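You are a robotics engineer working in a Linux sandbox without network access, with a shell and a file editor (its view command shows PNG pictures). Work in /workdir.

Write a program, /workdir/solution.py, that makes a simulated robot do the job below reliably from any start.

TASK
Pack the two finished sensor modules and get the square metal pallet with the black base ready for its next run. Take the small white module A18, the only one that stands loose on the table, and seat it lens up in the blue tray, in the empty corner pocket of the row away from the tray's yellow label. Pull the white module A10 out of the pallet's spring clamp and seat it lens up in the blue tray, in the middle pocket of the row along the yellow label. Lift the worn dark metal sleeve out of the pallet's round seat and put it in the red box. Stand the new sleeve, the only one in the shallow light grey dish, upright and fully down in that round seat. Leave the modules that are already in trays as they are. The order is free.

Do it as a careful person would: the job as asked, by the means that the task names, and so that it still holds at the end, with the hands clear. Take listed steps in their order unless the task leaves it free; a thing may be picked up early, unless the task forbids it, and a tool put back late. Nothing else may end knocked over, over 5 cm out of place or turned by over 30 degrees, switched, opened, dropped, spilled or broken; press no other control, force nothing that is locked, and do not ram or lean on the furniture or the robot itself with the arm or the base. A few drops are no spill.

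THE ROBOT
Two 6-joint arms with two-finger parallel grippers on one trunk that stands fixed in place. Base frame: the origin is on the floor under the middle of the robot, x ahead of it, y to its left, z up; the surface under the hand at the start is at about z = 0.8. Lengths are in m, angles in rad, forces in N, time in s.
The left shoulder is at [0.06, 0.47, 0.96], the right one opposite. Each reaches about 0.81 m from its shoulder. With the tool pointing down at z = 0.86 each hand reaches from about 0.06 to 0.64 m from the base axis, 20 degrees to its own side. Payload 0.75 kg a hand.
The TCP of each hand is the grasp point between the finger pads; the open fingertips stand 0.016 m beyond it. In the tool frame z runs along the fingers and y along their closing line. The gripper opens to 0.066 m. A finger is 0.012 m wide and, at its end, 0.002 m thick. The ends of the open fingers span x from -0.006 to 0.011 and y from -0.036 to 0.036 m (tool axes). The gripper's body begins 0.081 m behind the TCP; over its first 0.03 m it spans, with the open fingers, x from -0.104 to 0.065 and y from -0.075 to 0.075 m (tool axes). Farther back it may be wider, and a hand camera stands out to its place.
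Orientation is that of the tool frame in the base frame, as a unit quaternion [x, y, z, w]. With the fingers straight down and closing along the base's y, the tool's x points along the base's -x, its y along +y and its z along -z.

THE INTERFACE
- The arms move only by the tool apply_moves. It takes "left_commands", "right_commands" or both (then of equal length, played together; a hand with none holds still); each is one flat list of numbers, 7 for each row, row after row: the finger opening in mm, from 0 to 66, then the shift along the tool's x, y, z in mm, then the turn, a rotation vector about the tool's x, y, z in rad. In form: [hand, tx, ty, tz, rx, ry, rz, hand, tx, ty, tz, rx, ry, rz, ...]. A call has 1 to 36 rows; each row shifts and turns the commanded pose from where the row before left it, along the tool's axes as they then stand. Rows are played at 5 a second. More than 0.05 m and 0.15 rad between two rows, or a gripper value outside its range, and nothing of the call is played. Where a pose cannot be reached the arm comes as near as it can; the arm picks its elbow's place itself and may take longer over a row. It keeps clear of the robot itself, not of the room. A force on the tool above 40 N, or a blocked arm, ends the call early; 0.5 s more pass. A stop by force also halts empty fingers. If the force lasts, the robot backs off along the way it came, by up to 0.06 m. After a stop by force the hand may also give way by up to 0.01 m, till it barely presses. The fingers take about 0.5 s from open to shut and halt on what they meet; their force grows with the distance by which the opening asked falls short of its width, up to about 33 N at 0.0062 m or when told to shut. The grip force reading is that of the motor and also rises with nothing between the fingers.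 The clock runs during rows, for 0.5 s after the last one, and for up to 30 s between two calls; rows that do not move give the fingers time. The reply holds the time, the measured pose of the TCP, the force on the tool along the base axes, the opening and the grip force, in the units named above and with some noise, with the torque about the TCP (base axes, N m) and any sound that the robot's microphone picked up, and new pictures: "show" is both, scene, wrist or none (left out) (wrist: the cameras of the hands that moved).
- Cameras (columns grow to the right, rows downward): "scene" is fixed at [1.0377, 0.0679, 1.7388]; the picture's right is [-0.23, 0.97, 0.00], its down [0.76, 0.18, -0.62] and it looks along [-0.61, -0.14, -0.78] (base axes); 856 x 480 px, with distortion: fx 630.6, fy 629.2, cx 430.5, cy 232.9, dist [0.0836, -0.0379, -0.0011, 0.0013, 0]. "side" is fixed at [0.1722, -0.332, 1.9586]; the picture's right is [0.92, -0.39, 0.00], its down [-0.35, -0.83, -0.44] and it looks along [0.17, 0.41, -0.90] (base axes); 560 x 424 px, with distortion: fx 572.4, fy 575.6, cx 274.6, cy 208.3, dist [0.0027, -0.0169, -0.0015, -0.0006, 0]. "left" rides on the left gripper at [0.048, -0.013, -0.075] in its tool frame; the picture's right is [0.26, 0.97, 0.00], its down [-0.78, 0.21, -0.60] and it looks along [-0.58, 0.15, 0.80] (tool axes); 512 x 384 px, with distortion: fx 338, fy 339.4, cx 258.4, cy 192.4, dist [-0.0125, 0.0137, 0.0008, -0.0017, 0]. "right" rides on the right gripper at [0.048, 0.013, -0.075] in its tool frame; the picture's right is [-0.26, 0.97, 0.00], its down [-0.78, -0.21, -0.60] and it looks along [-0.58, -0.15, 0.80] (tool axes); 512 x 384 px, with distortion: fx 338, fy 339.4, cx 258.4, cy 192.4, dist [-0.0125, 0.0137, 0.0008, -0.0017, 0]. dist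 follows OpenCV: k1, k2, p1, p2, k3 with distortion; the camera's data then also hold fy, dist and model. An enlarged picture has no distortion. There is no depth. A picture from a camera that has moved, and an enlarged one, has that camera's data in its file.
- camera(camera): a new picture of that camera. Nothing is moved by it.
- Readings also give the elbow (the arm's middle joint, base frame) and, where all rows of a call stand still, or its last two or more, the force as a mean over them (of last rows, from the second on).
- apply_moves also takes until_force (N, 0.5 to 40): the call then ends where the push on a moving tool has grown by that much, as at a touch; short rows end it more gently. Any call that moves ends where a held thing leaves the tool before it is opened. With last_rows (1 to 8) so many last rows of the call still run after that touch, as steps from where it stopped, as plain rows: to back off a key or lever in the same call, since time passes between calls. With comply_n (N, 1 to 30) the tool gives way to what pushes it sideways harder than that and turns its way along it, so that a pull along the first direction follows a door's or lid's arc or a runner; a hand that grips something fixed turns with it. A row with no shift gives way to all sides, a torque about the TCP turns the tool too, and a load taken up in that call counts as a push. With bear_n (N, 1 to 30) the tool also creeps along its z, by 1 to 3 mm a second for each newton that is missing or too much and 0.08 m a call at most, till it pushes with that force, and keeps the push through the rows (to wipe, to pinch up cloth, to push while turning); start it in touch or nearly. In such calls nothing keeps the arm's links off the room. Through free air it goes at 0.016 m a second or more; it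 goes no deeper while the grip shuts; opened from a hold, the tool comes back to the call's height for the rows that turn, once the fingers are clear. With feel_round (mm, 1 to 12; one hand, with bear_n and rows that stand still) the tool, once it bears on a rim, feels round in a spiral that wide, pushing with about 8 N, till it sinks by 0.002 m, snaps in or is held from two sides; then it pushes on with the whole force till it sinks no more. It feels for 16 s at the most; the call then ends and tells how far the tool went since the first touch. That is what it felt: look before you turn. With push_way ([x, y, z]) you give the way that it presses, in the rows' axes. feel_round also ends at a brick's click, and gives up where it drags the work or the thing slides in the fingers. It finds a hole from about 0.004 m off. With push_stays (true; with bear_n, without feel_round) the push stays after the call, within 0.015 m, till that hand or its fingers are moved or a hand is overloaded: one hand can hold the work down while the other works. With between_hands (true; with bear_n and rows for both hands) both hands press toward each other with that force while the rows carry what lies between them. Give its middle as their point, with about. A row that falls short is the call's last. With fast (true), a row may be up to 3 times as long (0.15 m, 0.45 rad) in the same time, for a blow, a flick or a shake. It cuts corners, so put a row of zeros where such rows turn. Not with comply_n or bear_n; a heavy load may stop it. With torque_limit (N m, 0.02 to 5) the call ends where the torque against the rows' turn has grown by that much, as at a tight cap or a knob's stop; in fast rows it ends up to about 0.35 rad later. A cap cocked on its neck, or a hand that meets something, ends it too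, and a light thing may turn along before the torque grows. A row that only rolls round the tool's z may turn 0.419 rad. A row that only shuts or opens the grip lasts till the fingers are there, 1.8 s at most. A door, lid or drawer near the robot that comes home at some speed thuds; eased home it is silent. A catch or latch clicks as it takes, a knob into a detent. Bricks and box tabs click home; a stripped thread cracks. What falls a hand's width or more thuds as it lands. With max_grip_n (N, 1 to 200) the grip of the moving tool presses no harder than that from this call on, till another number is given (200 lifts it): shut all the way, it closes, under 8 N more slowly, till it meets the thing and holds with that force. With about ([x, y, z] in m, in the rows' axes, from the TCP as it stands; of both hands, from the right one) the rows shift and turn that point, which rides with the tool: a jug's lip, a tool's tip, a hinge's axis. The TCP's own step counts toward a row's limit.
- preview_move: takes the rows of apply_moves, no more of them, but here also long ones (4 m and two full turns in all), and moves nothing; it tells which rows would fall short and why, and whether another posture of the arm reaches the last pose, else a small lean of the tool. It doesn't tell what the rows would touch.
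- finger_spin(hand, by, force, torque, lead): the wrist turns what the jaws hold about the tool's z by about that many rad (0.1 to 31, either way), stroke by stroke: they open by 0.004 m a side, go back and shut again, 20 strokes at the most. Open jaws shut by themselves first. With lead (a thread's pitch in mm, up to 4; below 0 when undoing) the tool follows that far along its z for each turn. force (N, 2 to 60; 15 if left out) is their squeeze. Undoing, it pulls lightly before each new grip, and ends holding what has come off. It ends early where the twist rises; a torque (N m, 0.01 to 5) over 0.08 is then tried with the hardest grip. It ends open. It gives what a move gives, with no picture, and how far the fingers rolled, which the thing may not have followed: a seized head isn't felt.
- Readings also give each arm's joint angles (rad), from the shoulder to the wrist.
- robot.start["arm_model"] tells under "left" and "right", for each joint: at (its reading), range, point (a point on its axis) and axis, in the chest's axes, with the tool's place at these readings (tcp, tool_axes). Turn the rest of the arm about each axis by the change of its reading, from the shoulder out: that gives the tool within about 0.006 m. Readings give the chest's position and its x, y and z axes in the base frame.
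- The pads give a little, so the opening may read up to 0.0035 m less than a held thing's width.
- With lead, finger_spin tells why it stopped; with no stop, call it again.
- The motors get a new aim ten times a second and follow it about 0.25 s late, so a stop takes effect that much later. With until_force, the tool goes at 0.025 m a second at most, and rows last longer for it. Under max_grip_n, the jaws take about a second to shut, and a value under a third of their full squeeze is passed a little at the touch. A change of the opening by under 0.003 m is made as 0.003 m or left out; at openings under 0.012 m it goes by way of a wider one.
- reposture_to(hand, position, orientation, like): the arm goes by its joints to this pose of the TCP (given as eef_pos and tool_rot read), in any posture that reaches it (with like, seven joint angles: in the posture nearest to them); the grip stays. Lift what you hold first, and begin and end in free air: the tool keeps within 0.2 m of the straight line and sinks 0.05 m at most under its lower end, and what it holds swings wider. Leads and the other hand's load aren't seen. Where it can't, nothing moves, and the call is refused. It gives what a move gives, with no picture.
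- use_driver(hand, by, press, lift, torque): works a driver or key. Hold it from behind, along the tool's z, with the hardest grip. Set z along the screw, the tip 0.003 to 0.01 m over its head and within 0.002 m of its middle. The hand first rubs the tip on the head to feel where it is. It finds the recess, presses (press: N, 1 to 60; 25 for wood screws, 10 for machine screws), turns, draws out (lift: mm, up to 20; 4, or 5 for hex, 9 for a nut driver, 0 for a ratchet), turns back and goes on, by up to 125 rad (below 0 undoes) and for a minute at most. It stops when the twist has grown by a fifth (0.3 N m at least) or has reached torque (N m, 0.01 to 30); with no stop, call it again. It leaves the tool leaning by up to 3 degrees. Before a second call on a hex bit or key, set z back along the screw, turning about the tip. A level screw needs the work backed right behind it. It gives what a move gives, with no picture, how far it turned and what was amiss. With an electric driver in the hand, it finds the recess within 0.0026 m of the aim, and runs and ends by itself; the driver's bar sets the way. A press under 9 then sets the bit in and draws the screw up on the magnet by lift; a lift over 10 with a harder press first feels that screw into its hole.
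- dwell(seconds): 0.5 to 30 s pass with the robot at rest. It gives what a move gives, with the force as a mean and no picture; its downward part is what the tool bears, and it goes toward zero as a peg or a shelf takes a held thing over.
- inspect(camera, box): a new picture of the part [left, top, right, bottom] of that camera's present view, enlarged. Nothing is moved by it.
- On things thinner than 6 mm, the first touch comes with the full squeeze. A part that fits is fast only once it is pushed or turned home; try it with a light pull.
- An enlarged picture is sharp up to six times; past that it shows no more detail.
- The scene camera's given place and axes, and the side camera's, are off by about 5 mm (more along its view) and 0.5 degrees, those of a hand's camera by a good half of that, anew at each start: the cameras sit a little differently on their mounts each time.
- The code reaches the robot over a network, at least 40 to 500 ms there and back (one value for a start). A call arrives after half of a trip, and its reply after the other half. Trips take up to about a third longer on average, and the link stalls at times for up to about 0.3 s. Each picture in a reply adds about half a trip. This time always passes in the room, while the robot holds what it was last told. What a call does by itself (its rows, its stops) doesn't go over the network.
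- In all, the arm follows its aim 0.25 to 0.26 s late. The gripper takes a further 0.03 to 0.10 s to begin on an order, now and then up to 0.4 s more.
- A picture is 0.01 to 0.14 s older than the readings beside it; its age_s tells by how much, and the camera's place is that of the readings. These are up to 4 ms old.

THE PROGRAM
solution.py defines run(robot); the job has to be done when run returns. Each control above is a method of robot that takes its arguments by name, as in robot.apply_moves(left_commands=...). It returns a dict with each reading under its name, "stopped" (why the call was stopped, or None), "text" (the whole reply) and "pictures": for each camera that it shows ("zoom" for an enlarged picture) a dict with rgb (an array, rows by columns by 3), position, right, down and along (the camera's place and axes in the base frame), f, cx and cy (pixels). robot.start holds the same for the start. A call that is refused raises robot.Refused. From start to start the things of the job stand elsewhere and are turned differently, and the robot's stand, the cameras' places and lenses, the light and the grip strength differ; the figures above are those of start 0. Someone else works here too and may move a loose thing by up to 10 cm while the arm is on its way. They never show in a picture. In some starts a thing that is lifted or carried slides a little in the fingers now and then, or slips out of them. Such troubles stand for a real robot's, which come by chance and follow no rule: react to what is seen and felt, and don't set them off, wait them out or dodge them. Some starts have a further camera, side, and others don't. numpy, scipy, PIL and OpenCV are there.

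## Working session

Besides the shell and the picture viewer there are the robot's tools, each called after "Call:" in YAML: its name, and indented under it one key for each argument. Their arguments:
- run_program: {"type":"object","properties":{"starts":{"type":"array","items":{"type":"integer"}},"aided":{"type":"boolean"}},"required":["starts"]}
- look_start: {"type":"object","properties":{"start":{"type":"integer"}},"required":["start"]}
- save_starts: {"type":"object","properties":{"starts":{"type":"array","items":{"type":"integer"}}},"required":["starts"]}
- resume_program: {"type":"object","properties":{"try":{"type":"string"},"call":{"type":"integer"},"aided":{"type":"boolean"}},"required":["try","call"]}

Start 0 reads:
time: 0.0
left_eef_pos: [0.2988, 0.1895, 1.1053]
left_tool_rot: [0.001, 1.0, 0.005, -0.004]
left_wrist_force: [-0.6, -0.2, -0.7]
left_torque: [-0.04, 0.01, -0.03]
left_opening: 0.0661
left_gripper_force: 0.1
left_joint angles: [0.866, 0.051, 0.0, 1.358, 0.0, 1.745, 0.862]
left_elbow: [0.1091, 0.413, 1.2569]
right_eef_pos: [0.37, -0.6623, 1.0656]
right_tool_rot: [0.0, 1.0, 0.008, -0.016]
right_wrist_force: [0.2, 0.8, -0.1]
right_torque: [0.03, 0.06, -0.03]
right_opening: 0.0661
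right_gripper_force: 0.1
right_joint angles: [-0.553, 0.042, 0.0, 1.503, -0.003, 1.632, -0.553]
right_elbow: [0.1211, -0.508, 1.2569]
chest position: [0.0001, -0.0, 0.96]
chest axes: [[1.0, -0.0002, 0.0], [0.0002, 1.0, 0.0], [0.0, 0.0, 1.0]]
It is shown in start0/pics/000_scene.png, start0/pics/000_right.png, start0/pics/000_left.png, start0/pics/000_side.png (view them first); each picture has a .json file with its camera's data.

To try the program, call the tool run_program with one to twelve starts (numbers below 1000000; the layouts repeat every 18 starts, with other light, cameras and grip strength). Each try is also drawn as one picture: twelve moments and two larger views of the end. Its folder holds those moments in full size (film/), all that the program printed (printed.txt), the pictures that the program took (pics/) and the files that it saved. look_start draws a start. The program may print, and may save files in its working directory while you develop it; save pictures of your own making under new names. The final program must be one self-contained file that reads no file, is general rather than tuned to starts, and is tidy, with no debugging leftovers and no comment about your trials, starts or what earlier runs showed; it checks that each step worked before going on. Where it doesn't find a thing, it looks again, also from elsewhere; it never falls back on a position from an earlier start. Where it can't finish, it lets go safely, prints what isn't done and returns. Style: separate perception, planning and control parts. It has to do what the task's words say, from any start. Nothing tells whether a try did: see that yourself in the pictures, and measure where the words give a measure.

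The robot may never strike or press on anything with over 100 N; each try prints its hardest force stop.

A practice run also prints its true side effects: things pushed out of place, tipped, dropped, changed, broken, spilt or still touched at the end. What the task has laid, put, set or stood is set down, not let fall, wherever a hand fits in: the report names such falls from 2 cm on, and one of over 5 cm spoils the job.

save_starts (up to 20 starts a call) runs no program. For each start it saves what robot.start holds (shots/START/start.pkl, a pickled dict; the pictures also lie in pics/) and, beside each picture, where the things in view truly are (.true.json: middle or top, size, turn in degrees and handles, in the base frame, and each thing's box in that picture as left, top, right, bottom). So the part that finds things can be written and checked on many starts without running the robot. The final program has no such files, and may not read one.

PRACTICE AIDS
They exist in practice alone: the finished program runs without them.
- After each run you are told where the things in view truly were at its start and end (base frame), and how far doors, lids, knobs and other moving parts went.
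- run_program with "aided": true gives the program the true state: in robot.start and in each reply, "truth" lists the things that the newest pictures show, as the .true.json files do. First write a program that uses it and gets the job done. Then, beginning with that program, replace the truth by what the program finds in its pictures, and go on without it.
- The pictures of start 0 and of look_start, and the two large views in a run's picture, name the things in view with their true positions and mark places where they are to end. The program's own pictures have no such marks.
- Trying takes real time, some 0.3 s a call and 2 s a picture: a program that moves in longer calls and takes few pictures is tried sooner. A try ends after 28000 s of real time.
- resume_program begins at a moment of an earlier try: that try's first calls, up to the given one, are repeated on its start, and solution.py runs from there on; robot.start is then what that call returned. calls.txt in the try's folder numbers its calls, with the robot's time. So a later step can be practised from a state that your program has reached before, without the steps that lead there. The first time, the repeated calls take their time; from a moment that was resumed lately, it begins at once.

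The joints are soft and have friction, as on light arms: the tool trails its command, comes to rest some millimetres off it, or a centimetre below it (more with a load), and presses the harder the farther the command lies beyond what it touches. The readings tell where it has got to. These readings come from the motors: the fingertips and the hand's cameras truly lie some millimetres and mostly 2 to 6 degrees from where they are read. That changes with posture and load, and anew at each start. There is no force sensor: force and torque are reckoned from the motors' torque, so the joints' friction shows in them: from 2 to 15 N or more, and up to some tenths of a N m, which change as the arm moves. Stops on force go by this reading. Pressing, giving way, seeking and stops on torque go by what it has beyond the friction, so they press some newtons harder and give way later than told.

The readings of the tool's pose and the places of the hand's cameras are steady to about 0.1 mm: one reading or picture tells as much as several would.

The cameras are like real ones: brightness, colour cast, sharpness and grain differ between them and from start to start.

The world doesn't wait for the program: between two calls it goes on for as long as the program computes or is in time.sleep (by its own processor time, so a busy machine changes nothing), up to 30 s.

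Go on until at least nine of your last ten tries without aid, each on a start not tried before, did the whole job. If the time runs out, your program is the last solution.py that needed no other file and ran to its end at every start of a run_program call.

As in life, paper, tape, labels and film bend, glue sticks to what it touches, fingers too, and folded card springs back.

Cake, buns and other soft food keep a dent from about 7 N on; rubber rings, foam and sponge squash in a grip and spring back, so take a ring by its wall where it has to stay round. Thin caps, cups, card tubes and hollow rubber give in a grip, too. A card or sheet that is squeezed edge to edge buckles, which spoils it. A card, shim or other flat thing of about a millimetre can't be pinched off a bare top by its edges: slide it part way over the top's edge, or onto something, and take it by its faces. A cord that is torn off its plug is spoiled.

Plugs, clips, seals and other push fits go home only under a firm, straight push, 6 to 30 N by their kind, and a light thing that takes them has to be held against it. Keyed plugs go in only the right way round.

```bash
cd /workdir; ls -laR . | head -50; nproc; free -g; python3 -c "import cv2, numpy, scipy; print(cv2.__version__, numpy.__version__, scipy.__version__)"; cat start0/pics/*.json
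```

```text
.:
total 16
drwxr-xr-x  4 agent agent 4096 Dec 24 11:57 .
drwxr-xr-x 22 root  root  4096 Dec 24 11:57 ..
drwxr-xr-x  2 agent agent 4096 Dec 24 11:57 pics
drwxr-xr-x  3 agent agent 4096 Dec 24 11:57 start0

./pics:
total 8
drwxr-xr-x 2 agent agent 4096 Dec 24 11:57 .
drwxr-xr-x 4 agent agent 4096 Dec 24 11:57 ..

./start0:
total 12
drwxr-xr-x 3 agent agent 4096 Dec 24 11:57 .
drwxr-xr-x 4 agent agent 4096 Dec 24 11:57 ..
drwxr-xr-x 2 agent agent 4096 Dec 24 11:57 pics

./start0/pics:
total 1420
drwxr-xr-x 2 agent agent   4096 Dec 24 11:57 .
drwxr-xr-x 3 agent agent   4096 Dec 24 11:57 ..
-rw-r--r-- 1 agent agent    277 Jan  1  1970 000_left.json
-rw-r--r-- 1 agent agent 254905 Jan  1  1970 000_left.png
-rw-r--r-- 1 agent agent    279 Jan  1  1970 000_right.json
-rw-r--r-- 1 agent agent 265747 Jan  1  1970 000_right.png
-rw-r--r-- 1 agent agent    277 Jan  1  1970 000_scene.json
-rw-r--r-- 1 agent agent 568623 Jan  1  1970 000_scene.png
-rw-r--r-- 1 agent agent    278 Jan  1  1970 000_side.json
-rw-r--r-- 1 agent agent 333504 Jan  1  1970 000_side.png
2
               total        used        free      shared  buff/cache   available
Mem:               3           0           3           0           0           3
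Swap:              0           0           0
4.12.0 2.3.5 1.16.1
{"position": [0.2519, 0.1761, 1.1803], "right": [-0.2535, 0.9672, 0.0126], "down": [0.7806, 0.1969, 0.5932], "along": [0.5713, 0.1603, -0.8049], "f": 338.0, "cx": 258.4, "cy": 192.4, "fy": 339.4, "dist": [-0.0125, 0.0137, 0.0008, -0.0017, 0], "model": "radial", "age_s": 0.023}{"position": [0.3252, -0.6506, 1.1411], "right": [0.2574, 0.9662, 0.0079], "down": [0.7937, -0.2162, 0.5685], "along": [0.5511, -0.1401, -0.8226], "f": 338.0, "cx": 258.4, "cy": 192.4, "fy": 339.4, "dist": [-0.0125, 0.0137, 0.0008, -0.0017, 0], "model": "radial", "age_s": 0.035}{"position": [1.0377, 0.0679, 1.7388], "right": [-0.2255, 0.9742, 0.0], "down": [0.7616, 0.1763, -0.6236], "along": [-0.6076, -0.1406, -0.7817], "f": 630.6, "cx": 430.5, "cy": 232.9, "fy": 629.2, "dist": [0.0836, -0.0379, -0.0011, 0.0013, 0], "model": "radial", "age_s": 0.099}{"position": [0.1722, -0.332, 1.9586], "right": [0.9201, -0.3916, 0.0], "down": [-0.3512, -0.8252, -0.4424], "along": [0.1733, 0.4071, -0.8968], "f": 572.4, "cx": 274.6, "cy": 208.3, "fy": 575.6, "dist": [0.0027, -0.0169, -0.0015, -0.0006, 0], "model": "radial", "age_s": 0.062}
```

View /workdir/start0/pics/000_scene.png

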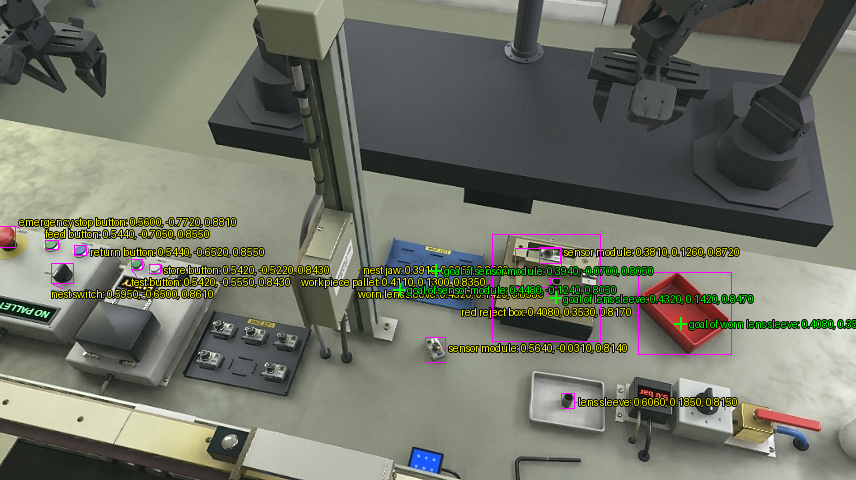

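View /workdir/start0/pics/000_right.png

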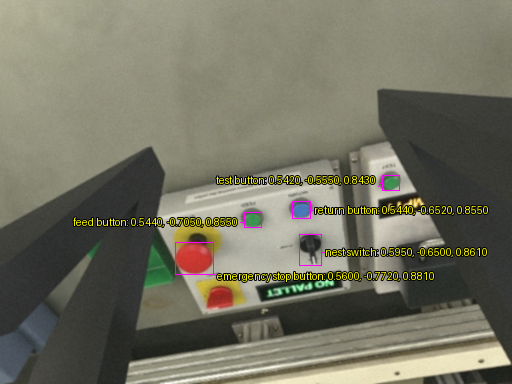

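View /workdir/start0/pics/000_left.png

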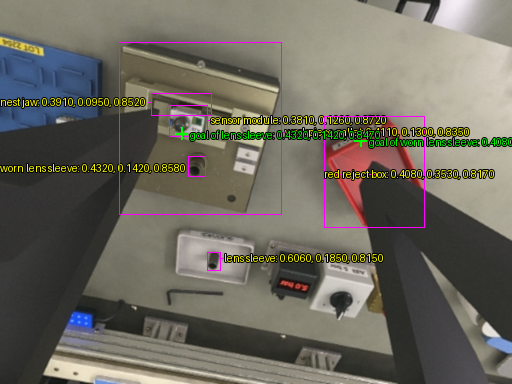

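View /workdir/start0/pics/000_side.png

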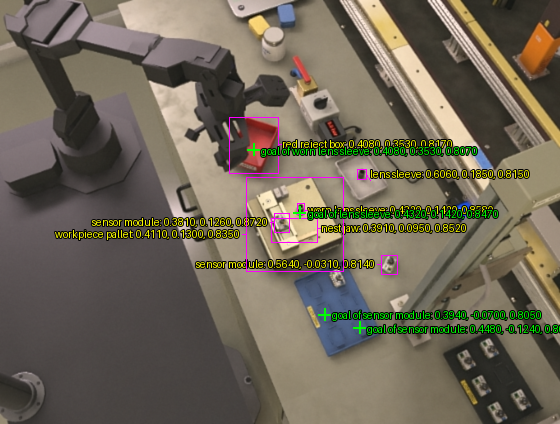

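Call:
save_starts:
  starts: [0,1,2,3,4,5,6,7,8,9,10,11,12,13,14,15,16,17]

```text
shots/0: start.pkl, pics/000_scene.true.json, pics/000_right.true.json, pics/000_left.true.json, pics/000_side.true.json
shots/1: start.pkl, pics/000_scene.true.json, pics/000_right.true.json, pics/000_left.true.json, pics/000_side.true.json
shots/2: start.pkl, pics/000_scene.true.json, pics/000_right.true.json, pics/000_left.true.json, pics/000_side.true.json
shots/3: start.pkl, pics/000_scene.true.json, pics/000_right.true.json, pics/000_left.true.json, pics/000_side.true.json
shots/4: start.pkl, pics/000_scene.true.json, pics/000_right.true.json, pics/000_left.true.json, pics/000_side.true.json
shots/5: start.pkl, pics/000_scene.true.json, pics/000_right.true.json, pics/000_left.true.json, pics/000_side.true.json
shots/6: start.pkl, pics/000_scene.true.json, pics/000_right.true.json, pics/000_left.true.json, pics/000_side.true.json
shots/7: start.pkl, pics/000_scene.true.json, pics/000_right.true.json, pics/000_left.true.json, pics/000_side.true.json
shots/8: start.pkl, pics/000_scene.true.json, pics/000_right.true.json, pics/000_left.true.json, pics/000_side.true.json
shots/9: start.pkl, pics/000_scene.true.json, pics/000_right.true.json, pics/000_left.true.json, pics/000_side.true.json
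shots/10: start.pkl, pics/000_scene.true.json, pics/000_right.true.json, pics/000_left.true.json, pics/000_side.true.json
shots/11: start.pkl, pics/000_scene.true.json, pics/000_right.true.json, pics/000_left.true.json, pics/000_side.true.json
shots/12: start.pkl, pics/000_scene.true.json, pics/000_right.true.json, pics/000_left.true.json, pics/000_side.true.json
shots/13: start.pkl, pics/000_scene.true.json, pics/000_right.true.json, pics/000_left.true.json, pics/000_side.true.json
shots/14: start.pkl, pics/000_scene.true.json, pics/000_right.true.json, pics/000_left.true.json, pics/000_side.true.json
shots/15: start.pkl, pics/000_scene.true.json, pics/000_right.true.json, pics/000_left.true.json, pics/000_side.true.json
shots/16: start.pkl, pics/000_scene.true.json, pics/000_right.true.json, pics/000_left.true.json, pics/000_side.true.json
shots/17: start.pkl, pics/000_scene.true.json, pics/000_right.true.json, pics/000_left.true.json, pics/000_side.true.json
```

```bash
cd /workdir; ls shots/0 shots/0/pics; python3 -c "
import pickle, json
s=pickle.load(open('shots/0/start.pkl','rb'))
for k,v in s.items():
    if k=='pictures':
        for c,p in v.items(): print(c,{a:(b if a!='rgb' else b.shape) for a,b in p.items()})
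    else: print(k,repr(v))
"; cat shots/0/pics/000_scene.true.json; echo; cat shots/0/pics/000_left.true.json
```

```text
shots/0:
pics
start.pkl

shots/0/pics:
000_left.json
000_left.png
000_left.true.json
000_right.json
000_right.png
000_right.true.json
000_scene.json
000_scene.png
000_scene.true.json
000_side.json
000_side.png
000_side.true.json
stopped None
text 'time: 0.0\nleft_eef_pos: [0.2988, 0.1895, 1.1053]\nleft_tool_rot: [0.001, 1.0, 0.005, -0.004]\nleft_wrist_force: [-0.6, -0.2, -0.7]\nleft_torque: [-0.04, 0.01, -0.03]\nleft_opening: 0.0661\nleft_gripper_force: 0.1\nleft_joint angles: [0.866, 0.051, 0.0, 1.358, 0.0, 1.745, 0.862]\nleft_elbow: [0.1091, 0.413, 1.2569]\nright_eef_pos: [0.37, -0.6623, 1.0656]\nright_tool_rot: [0.0, 1.0, 0.008, -0.016]\nright_wrist_force: [0.2, 0.8, -0.1]\nright_torque: [0.03, 0.06, -0.03]\nright_opening: 0.0661\nright_gripper_force: 0.1\nright_joint angles: [-0.553, 0.042, 0.0, 1.503, -0.003, 1.632, -0.553]\nright_elbow: [0.1211, -0.508, 1.2569]\nchest position: [0.0001, -0.0, 0.96]\nchest axes: [[1.0, -0.0002, 0.0], [0.0002, 1.0, 0.0], [0.0, 0.0, 1.0]]'
time 0.0
left_eef_pos [0.2988, 0.1895, 1.1053]
left_tool_rot [0.001, 1.0, 0.005, -0.004]
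left_wrist_force [-0.6, -0.2, -0.7]
left_torque [-0.04, 0.01, -0.03]
left_opening 0.0661
left_gripper_force 0.1
left_joint angles [0.866, 0.051, 0.0, 1.358, 0.0, 1.745, 0.862]
left_elbow [0.1091, 0.413, 1.2569]
right_eef_pos [0.37, -0.6623, 1.0656]
right_tool_rot [0.0, 1.0, 0.008, -0.016]
right_wrist_force [0.2, 0.8, -0.1]
right_torque [0.03, 0.06, -0.03]
right_opening 0.0661
right_gripper_force 0.1
right_joint angles [-0.553, 0.042, 0.0, 1.503, -0.003, 1.632, -0.553]
right_elbow [0.1211, -0.508, 1.2569]
chest position [0.0001, -0.0, 0.96]
chest axes [[1.0, -0.0002, 0.0], [0.0002, 1.0, 0.0], [0.0, 0.0, 1.0]]
scene {'position': array([1.0377, 0.0679, 1.7388]), 'right': array([-0.2255,  0.9742,  0.    ]), 'down': array([ 0.7616,  0.1763, -0.6236]), 'along': array([-0.6076, -0.1406, -0.7817]), 'f': 630.6, 'cx': 430.5, 'cy': 232.9, 'fy': 629.2, 'dist': array([ 0.0836, -0.0379, -0.0011,  0.0013,  0.    ]), 'model': 'radial', 'age_s': 0.099, 'rgb': (480, 856, 3)}
right {'position': array([ 0.3252, -0.6506,  1.1411]), 'right': array([0.2574, 0.9662, 0.0079]), 'down': array([ 0.7937, -0.2162,  0.5685]), 'along': array([ 0.5511, -0.1401, -0.8226]), 'f': 338.0, 'cx': 258.4, 'cy': 192.4, 'fy': 339.4, 'dist': array([-0.0125,  0.0137,  0.0008, -0.0017,  0.    ]), 'model': 'radial', 'age_s': 0.035, 'rgb': (384, 512, 3)}
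left {'position': array([0.2519, 0.1761, 1.1803]), 'right': array([-0.2535,  0.9672,  0.0126]), 'down': array([0.7806, 0.1969, 0.5932]), 'along': array([ 0.5713,  0.1603, -0.8049]), 'f': 338.0, 'cx': 258.4, 'cy': 192.4, 'fy': 339.4, 'dist': array([-0.0125,  0.0137,  0.0008, -0.0017,  0.    ]), 'model': 'radial', 'age_s': 0.023, 'rgb': (384, 512, 3)}
side {'position': array([ 0.1722, -0.332 ,  1.9586]), 'right': array([ 0.9201, -0.3916,  0.    ]), 'down': array([-0.3512, -0.8252, -0.4424]), 'along': array([ 0.1733,  0.4071, -0.8968]), 'f': 572.4, 'cx': 274.6, 'cy': 208.3, 'fy': 575.6, 'dist': array([ 0.0027, -0.0169, -0.0015, -0.0006,  0.    ]), 'model': 'radial', 'age_s': 0.062, 'rgb': (424, 560, 3)}
arm_model {'left': {'at': [0.86551, 0.05096, 0.0, 1.35752, -0.0007, 1.74568, 0.86289], 'range': [[-3.05433, 3.05433], [-1.81514, 1.22173], [0.0, 0.0], [0.03491, 3.10669], [-3.05433, 3.05433], [-1.8326, 2.19911], [-3.05433, 3.05433]], 'point': [[0.06, 0.47, -0.048], [0.06, 0.47, 0.0], [0.06, 0.47, 0.0], [0.1084, 0.4131, 0.2966], [0.2364, 0.2628, 0.3289], [0.3003, 0.1877, 0.3451], [0.2996, 0.1887, 0.2403]], 'axis': [[0.0, 0.0, -1.0], [0.7615, 0.6482, 0.0], [0.0, 0.0, 0.0], [0.7615, 0.6482, 0.0], [-0.6397, 0.7515, -0.1616], [0.7614, 0.6483, 0.0007], [0.0076, -0.01, 0.9999]], 'slides': [False, False, False, False, False, False, False], 'tcp': [0.2989, 0.1897, 0.1453], 'tool_axes': [[-1.0, 0.0017, 0.0068], [0.0018, 0.9999, 0.01], [-0.0068, 0.01, -0.9999]]}, 'right': {'at': [-0.55275, 0.04171, 0.0, 1.50255, -0.00349, 1.63223, -0.55327], 'range': [[-3.05433, 3.05433], [-1.81514, 1.22173], [0.0, 0.0], [0.03491, 3.10669], [-3.05433, 3.05433], [-1.8326, 2.19911], [-3.05433, 3.05433]], 'point': [[0.06, -0.47, -0.0481], [0.06, -0.47, 0.0], [0.06, -0.47, 0.0], [0.1213, -0.5078, 0.2973],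 [0.2914, -0.6128, 0.3026], [0.3765, -0.6653, 0.3052], [0.3732, -0.6637, 0.2005]], 'axis': [[0.0, 0.0, 1.0], [0.5251, 0.851, 0.0], [0.0, 0.0, 0.0], [0.5251, 0.851, 0.0], [0.8508, -0.5249, 0.0265], [0.5252, 0.851, -0.0035], [-0.0316, 0.0154, -0.9994]], 'slides': [False, False, False, False, False, False, False], 'tcp': [0.3703, -0.6622, 0.1056], 'tool_axes': [[-0.9995, 0.0003, 0.0308], [0.0008, 0.9999, 0.0154], [-0.0308, 0.0154, -0.9994]]}}
{"time_s": 0.0, "things": [{"name": "sensor module", "centre": [0.564, -0.031, 0.814], "size": [0.034, 0.022, 0.027], "yaw": 37.0, "tilt": 0, "foot_top_z": [0.8, 0.827], "box": [425, 337, 445, 362]}, {"name": "blue module tray back right pocket", "top": [0.448, -0.124, 0.805], "size": [0.037, 0.025], "yaw": -90.0}, {"name": "sensor module", "centre": [0.381, 0.126, 0.872], "size": [0.034, 0.022, 0.027], "yaw": -90.0, "tilt": 0, "foot_top_z": [0.859, 0.886], "box": [539, 247, 560, 263]}, {"name": "blue module tray front middle pocket", "top": [0.394, -0.07, 0.805], "size": [0.037, 0.025], "yaw": -90.0}, {"name": "worn lens sleeve", "centre": [0.432, 0.142, 0.858], "size": [0.015, 0.014, 0.023], "yaw": -90.0, "tilt": 0, "foot_top_z": [0.847, 0.87], "box": [550, 278, 561, 292]}, {"name": "red reject box", "centre": [0.408, 0.353, 0.817], "size": [0.084, 0.115, 0.034], "yaw": -44.0, "tilt": 0, "foot_top_z": [0.8, 0.834], "box": [638, 272, 731, 354]}, {"name": "lens sleeve", "centre": [0.606, 0.185, 0.815], "size": [0.015, 0.014, 0.023], "yaw": -90.0, "tilt": 0, "foot_top_z": [0.804, 0.827], "box": [561, 393, 574, 408]}, {"name": "round pallet seat", "top": [0.432, 0.142, 0.847], "size": [0.017, 0.017], "yaw": -90.0}, {"name": "return button", "centre": [0.544, -0.652, 0.855], "handles": [[0.544, -0.652, 0.859]], "moves": "slides", "axis":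 [0.0, 0.0, -1.0], "now": -0.0, "shut_open": [0.0, 0.003], "box": [74, 245, 86, 255]}, {"name": "feed button", "centre": [0.544, -0.705, 0.855], "handles": [[0.544, -0.705, 0.859]], "moves": "slides", "axis": [0.0, 0.0, -1.0], "now": -0.0, "shut_open": [0.0, 0.003], "box": [45, 240, 58, 249]}, {"name": "emergency stop button", "centre": [0.56, -0.772, 0.881], "handles": [[0.56, -0.772, 0.883]], "moves": "slides", "axis": [0.0, 0.0, -1.0], "now": 0.0, "shut_open": [0.0, 0.007], "box": [-13, 226, 15, 247]}, {"name": "nest jaw", "centre": [0.391, 0.095, 0.852], "moves": "slides", "axis": [-1.0, 0.0, 0.0], "now": 0.0004, "shut_open": [0.0, 0.006], "box": [515, 248, 561, 287]}, {"name": "test button", "centre": [0.542, -0.555, 0.843], "handles": [[0.542, -0.555, 0.847]], "moves": "slides", "axis": [0.0, 0.0, -1.0], "now": -0.0, "shut_open": [0.0, 0.003], "box": [131, 259, 142, 269]}, {"name": "nest switch", "centre": [0.595, -0.65, 0.861], "handles": [[0.595, -0.65, 0.867]], "moves": "turns", "axis": [0.0, 0.0, -1.0], "pivot": [0.595, -0.65, 0.852], "now": 0.0, "shut_open": [0.0, 90.0], "box": [51, 263, 73, 283]}, {"name": "workpiece pallet", "centre": [0.411, 0.13, 0.835], "size": [0.16, 0.16, 0.07], "yaw": -90.0, "tilt": 0, "foot_top_z": [0.8, 0.87], "box": [492, 234, 600, 341]}, {"name": "store button", "centre": [0.542, -0.522, 0.843], "handles": [[0.542, -0.522, 0.847]], "moves": "slides", "axis": [0.0, 0.0, -1.0], "now": -0.0, "shut_open": [0.0, 0.003], "box": [149, 264, 160, 273]}]}
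{"time_s": 0.0, "things": [{"name": "sensor module", "centre": [0.564, -0.031, 0.814], "size": [0.034, 0.022, 0.027], "yaw": 37.0, "tilt": 0, "foot_top_z": [0.8, 0.827]}, {"name": "blue module tray back right pocket", "top": [0.448, -0.124, 0.805], "size": [0.037, 0.025], "yaw": -90.0}, {"name": "sensor module", "centre": [0.381, 0.126, 0.872], "size": [0.034, 0.022, 0.027], "yaw": -90.0, "tilt": 0, "foot_top_z": [0.859, 0.886], "box": [169, 105, 207, 136]}, {"name": "blue module tray front middle pocket", "top": [0.394, -0.07, 0.805], "size": [0.037, 0.025], "yaw": -90.0}, {"name": "worn lens sleeve", "centre": [0.432, 0.142, 0.858], "size": [0.015, 0.014, 0.023], "yaw": -90.0, "tilt": 0, "foot_top_z": [0.847, 0.87], "box": [188, 156, 205, 176]}, {"name": "red reject box", "centre": [0.408, 0.353, 0.817], "size": [0.084, 0.115, 0.034], "yaw": -44.0, "tilt": 0, "foot_top_z": [0.8, 0.834], "box": [324, 116, 424, 227]}, {"name": "lens sleeve", "centre": [0.606, 0.185, 0.815], "size": [0.015, 0.014, 0.023], "yaw": -90.0, "tilt": 0, "foot_top_z": [0.804, 0.827], "box": [207, 252, 220, 270]}, {"name": "round pallet seat", "top": [0.432, 0.142, 0.847], "size": [0.017, 0.017], "yaw": -90.0}, {"name": "return button", "centre": [0.544, -0.652, 0.855], "handles": [[0.544, -0.652, 0.859]], "moves": "slides", "axis": [0.0, 0.0, -1.0], "now": -0.0, "shut_open": [0.0, 0.003]}, {"name": "feed button", "centre": [0.544, -0.705, 0.855], "handles": [[0.544, -0.705, 0.859]], "moves": "slides", "axis": [0.0, 0.0, -1.0], "now": -0.0, "shut_open": [0.0, 0.003]}, {"name": "emergency stop button", "centre": [0.56, -0.772, 0.881], "handles": [[0.56, -0.772, 0.883]], "moves": "slides", "axis": [0.0, 0.0, -1.0], "now": 0.0, "shut_open": [0.0, 0.007]}, {"name": "nest jaw", "centre": [0.391, 0.095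, 0.852], "moves": "slides", "axis": [-1.0, 0.0, 0.0], "now": 0.0004, "shut_open": [0.0, 0.006], "box": [151, 93, 211, 115]}, {"name": "test button", "centre": [0.542, -0.555, 0.843], "handles": [[0.542, -0.555, 0.847]], "moves": "slides", "axis": [0.0, 0.0, -1.0], "now": -0.0, "shut_open": [0.0, 0.003]}, {"name": "nest switch", "centre": [0.595, -0.65, 0.861], "handles": [[0.595, -0.65, 0.867]], "moves": "turns", "axis": [0.0, 0.0, -1.0], "pivot": [0.595, -0.65, 0.852], "now": 0.0, "shut_open": [0.0, 90.0]}, {"name": "workpiece pallet", "centre": [0.411, 0.13, 0.835], "size": [0.16, 0.16, 0.07], "yaw": -90.0, "tilt": 0, "foot_top_z": [0.8, 0.87], "box": [119, 42, 281, 214]}, {"name": "store button", "centre": [0.542, -0.522, 0.843], "handles": [[0.542, -0.522, 0.847]], "moves": "slides", "axis": [0.0, 0.0, -1.0], "now": -0.0, "shut_open": [0.0, 0.003]}]}
```

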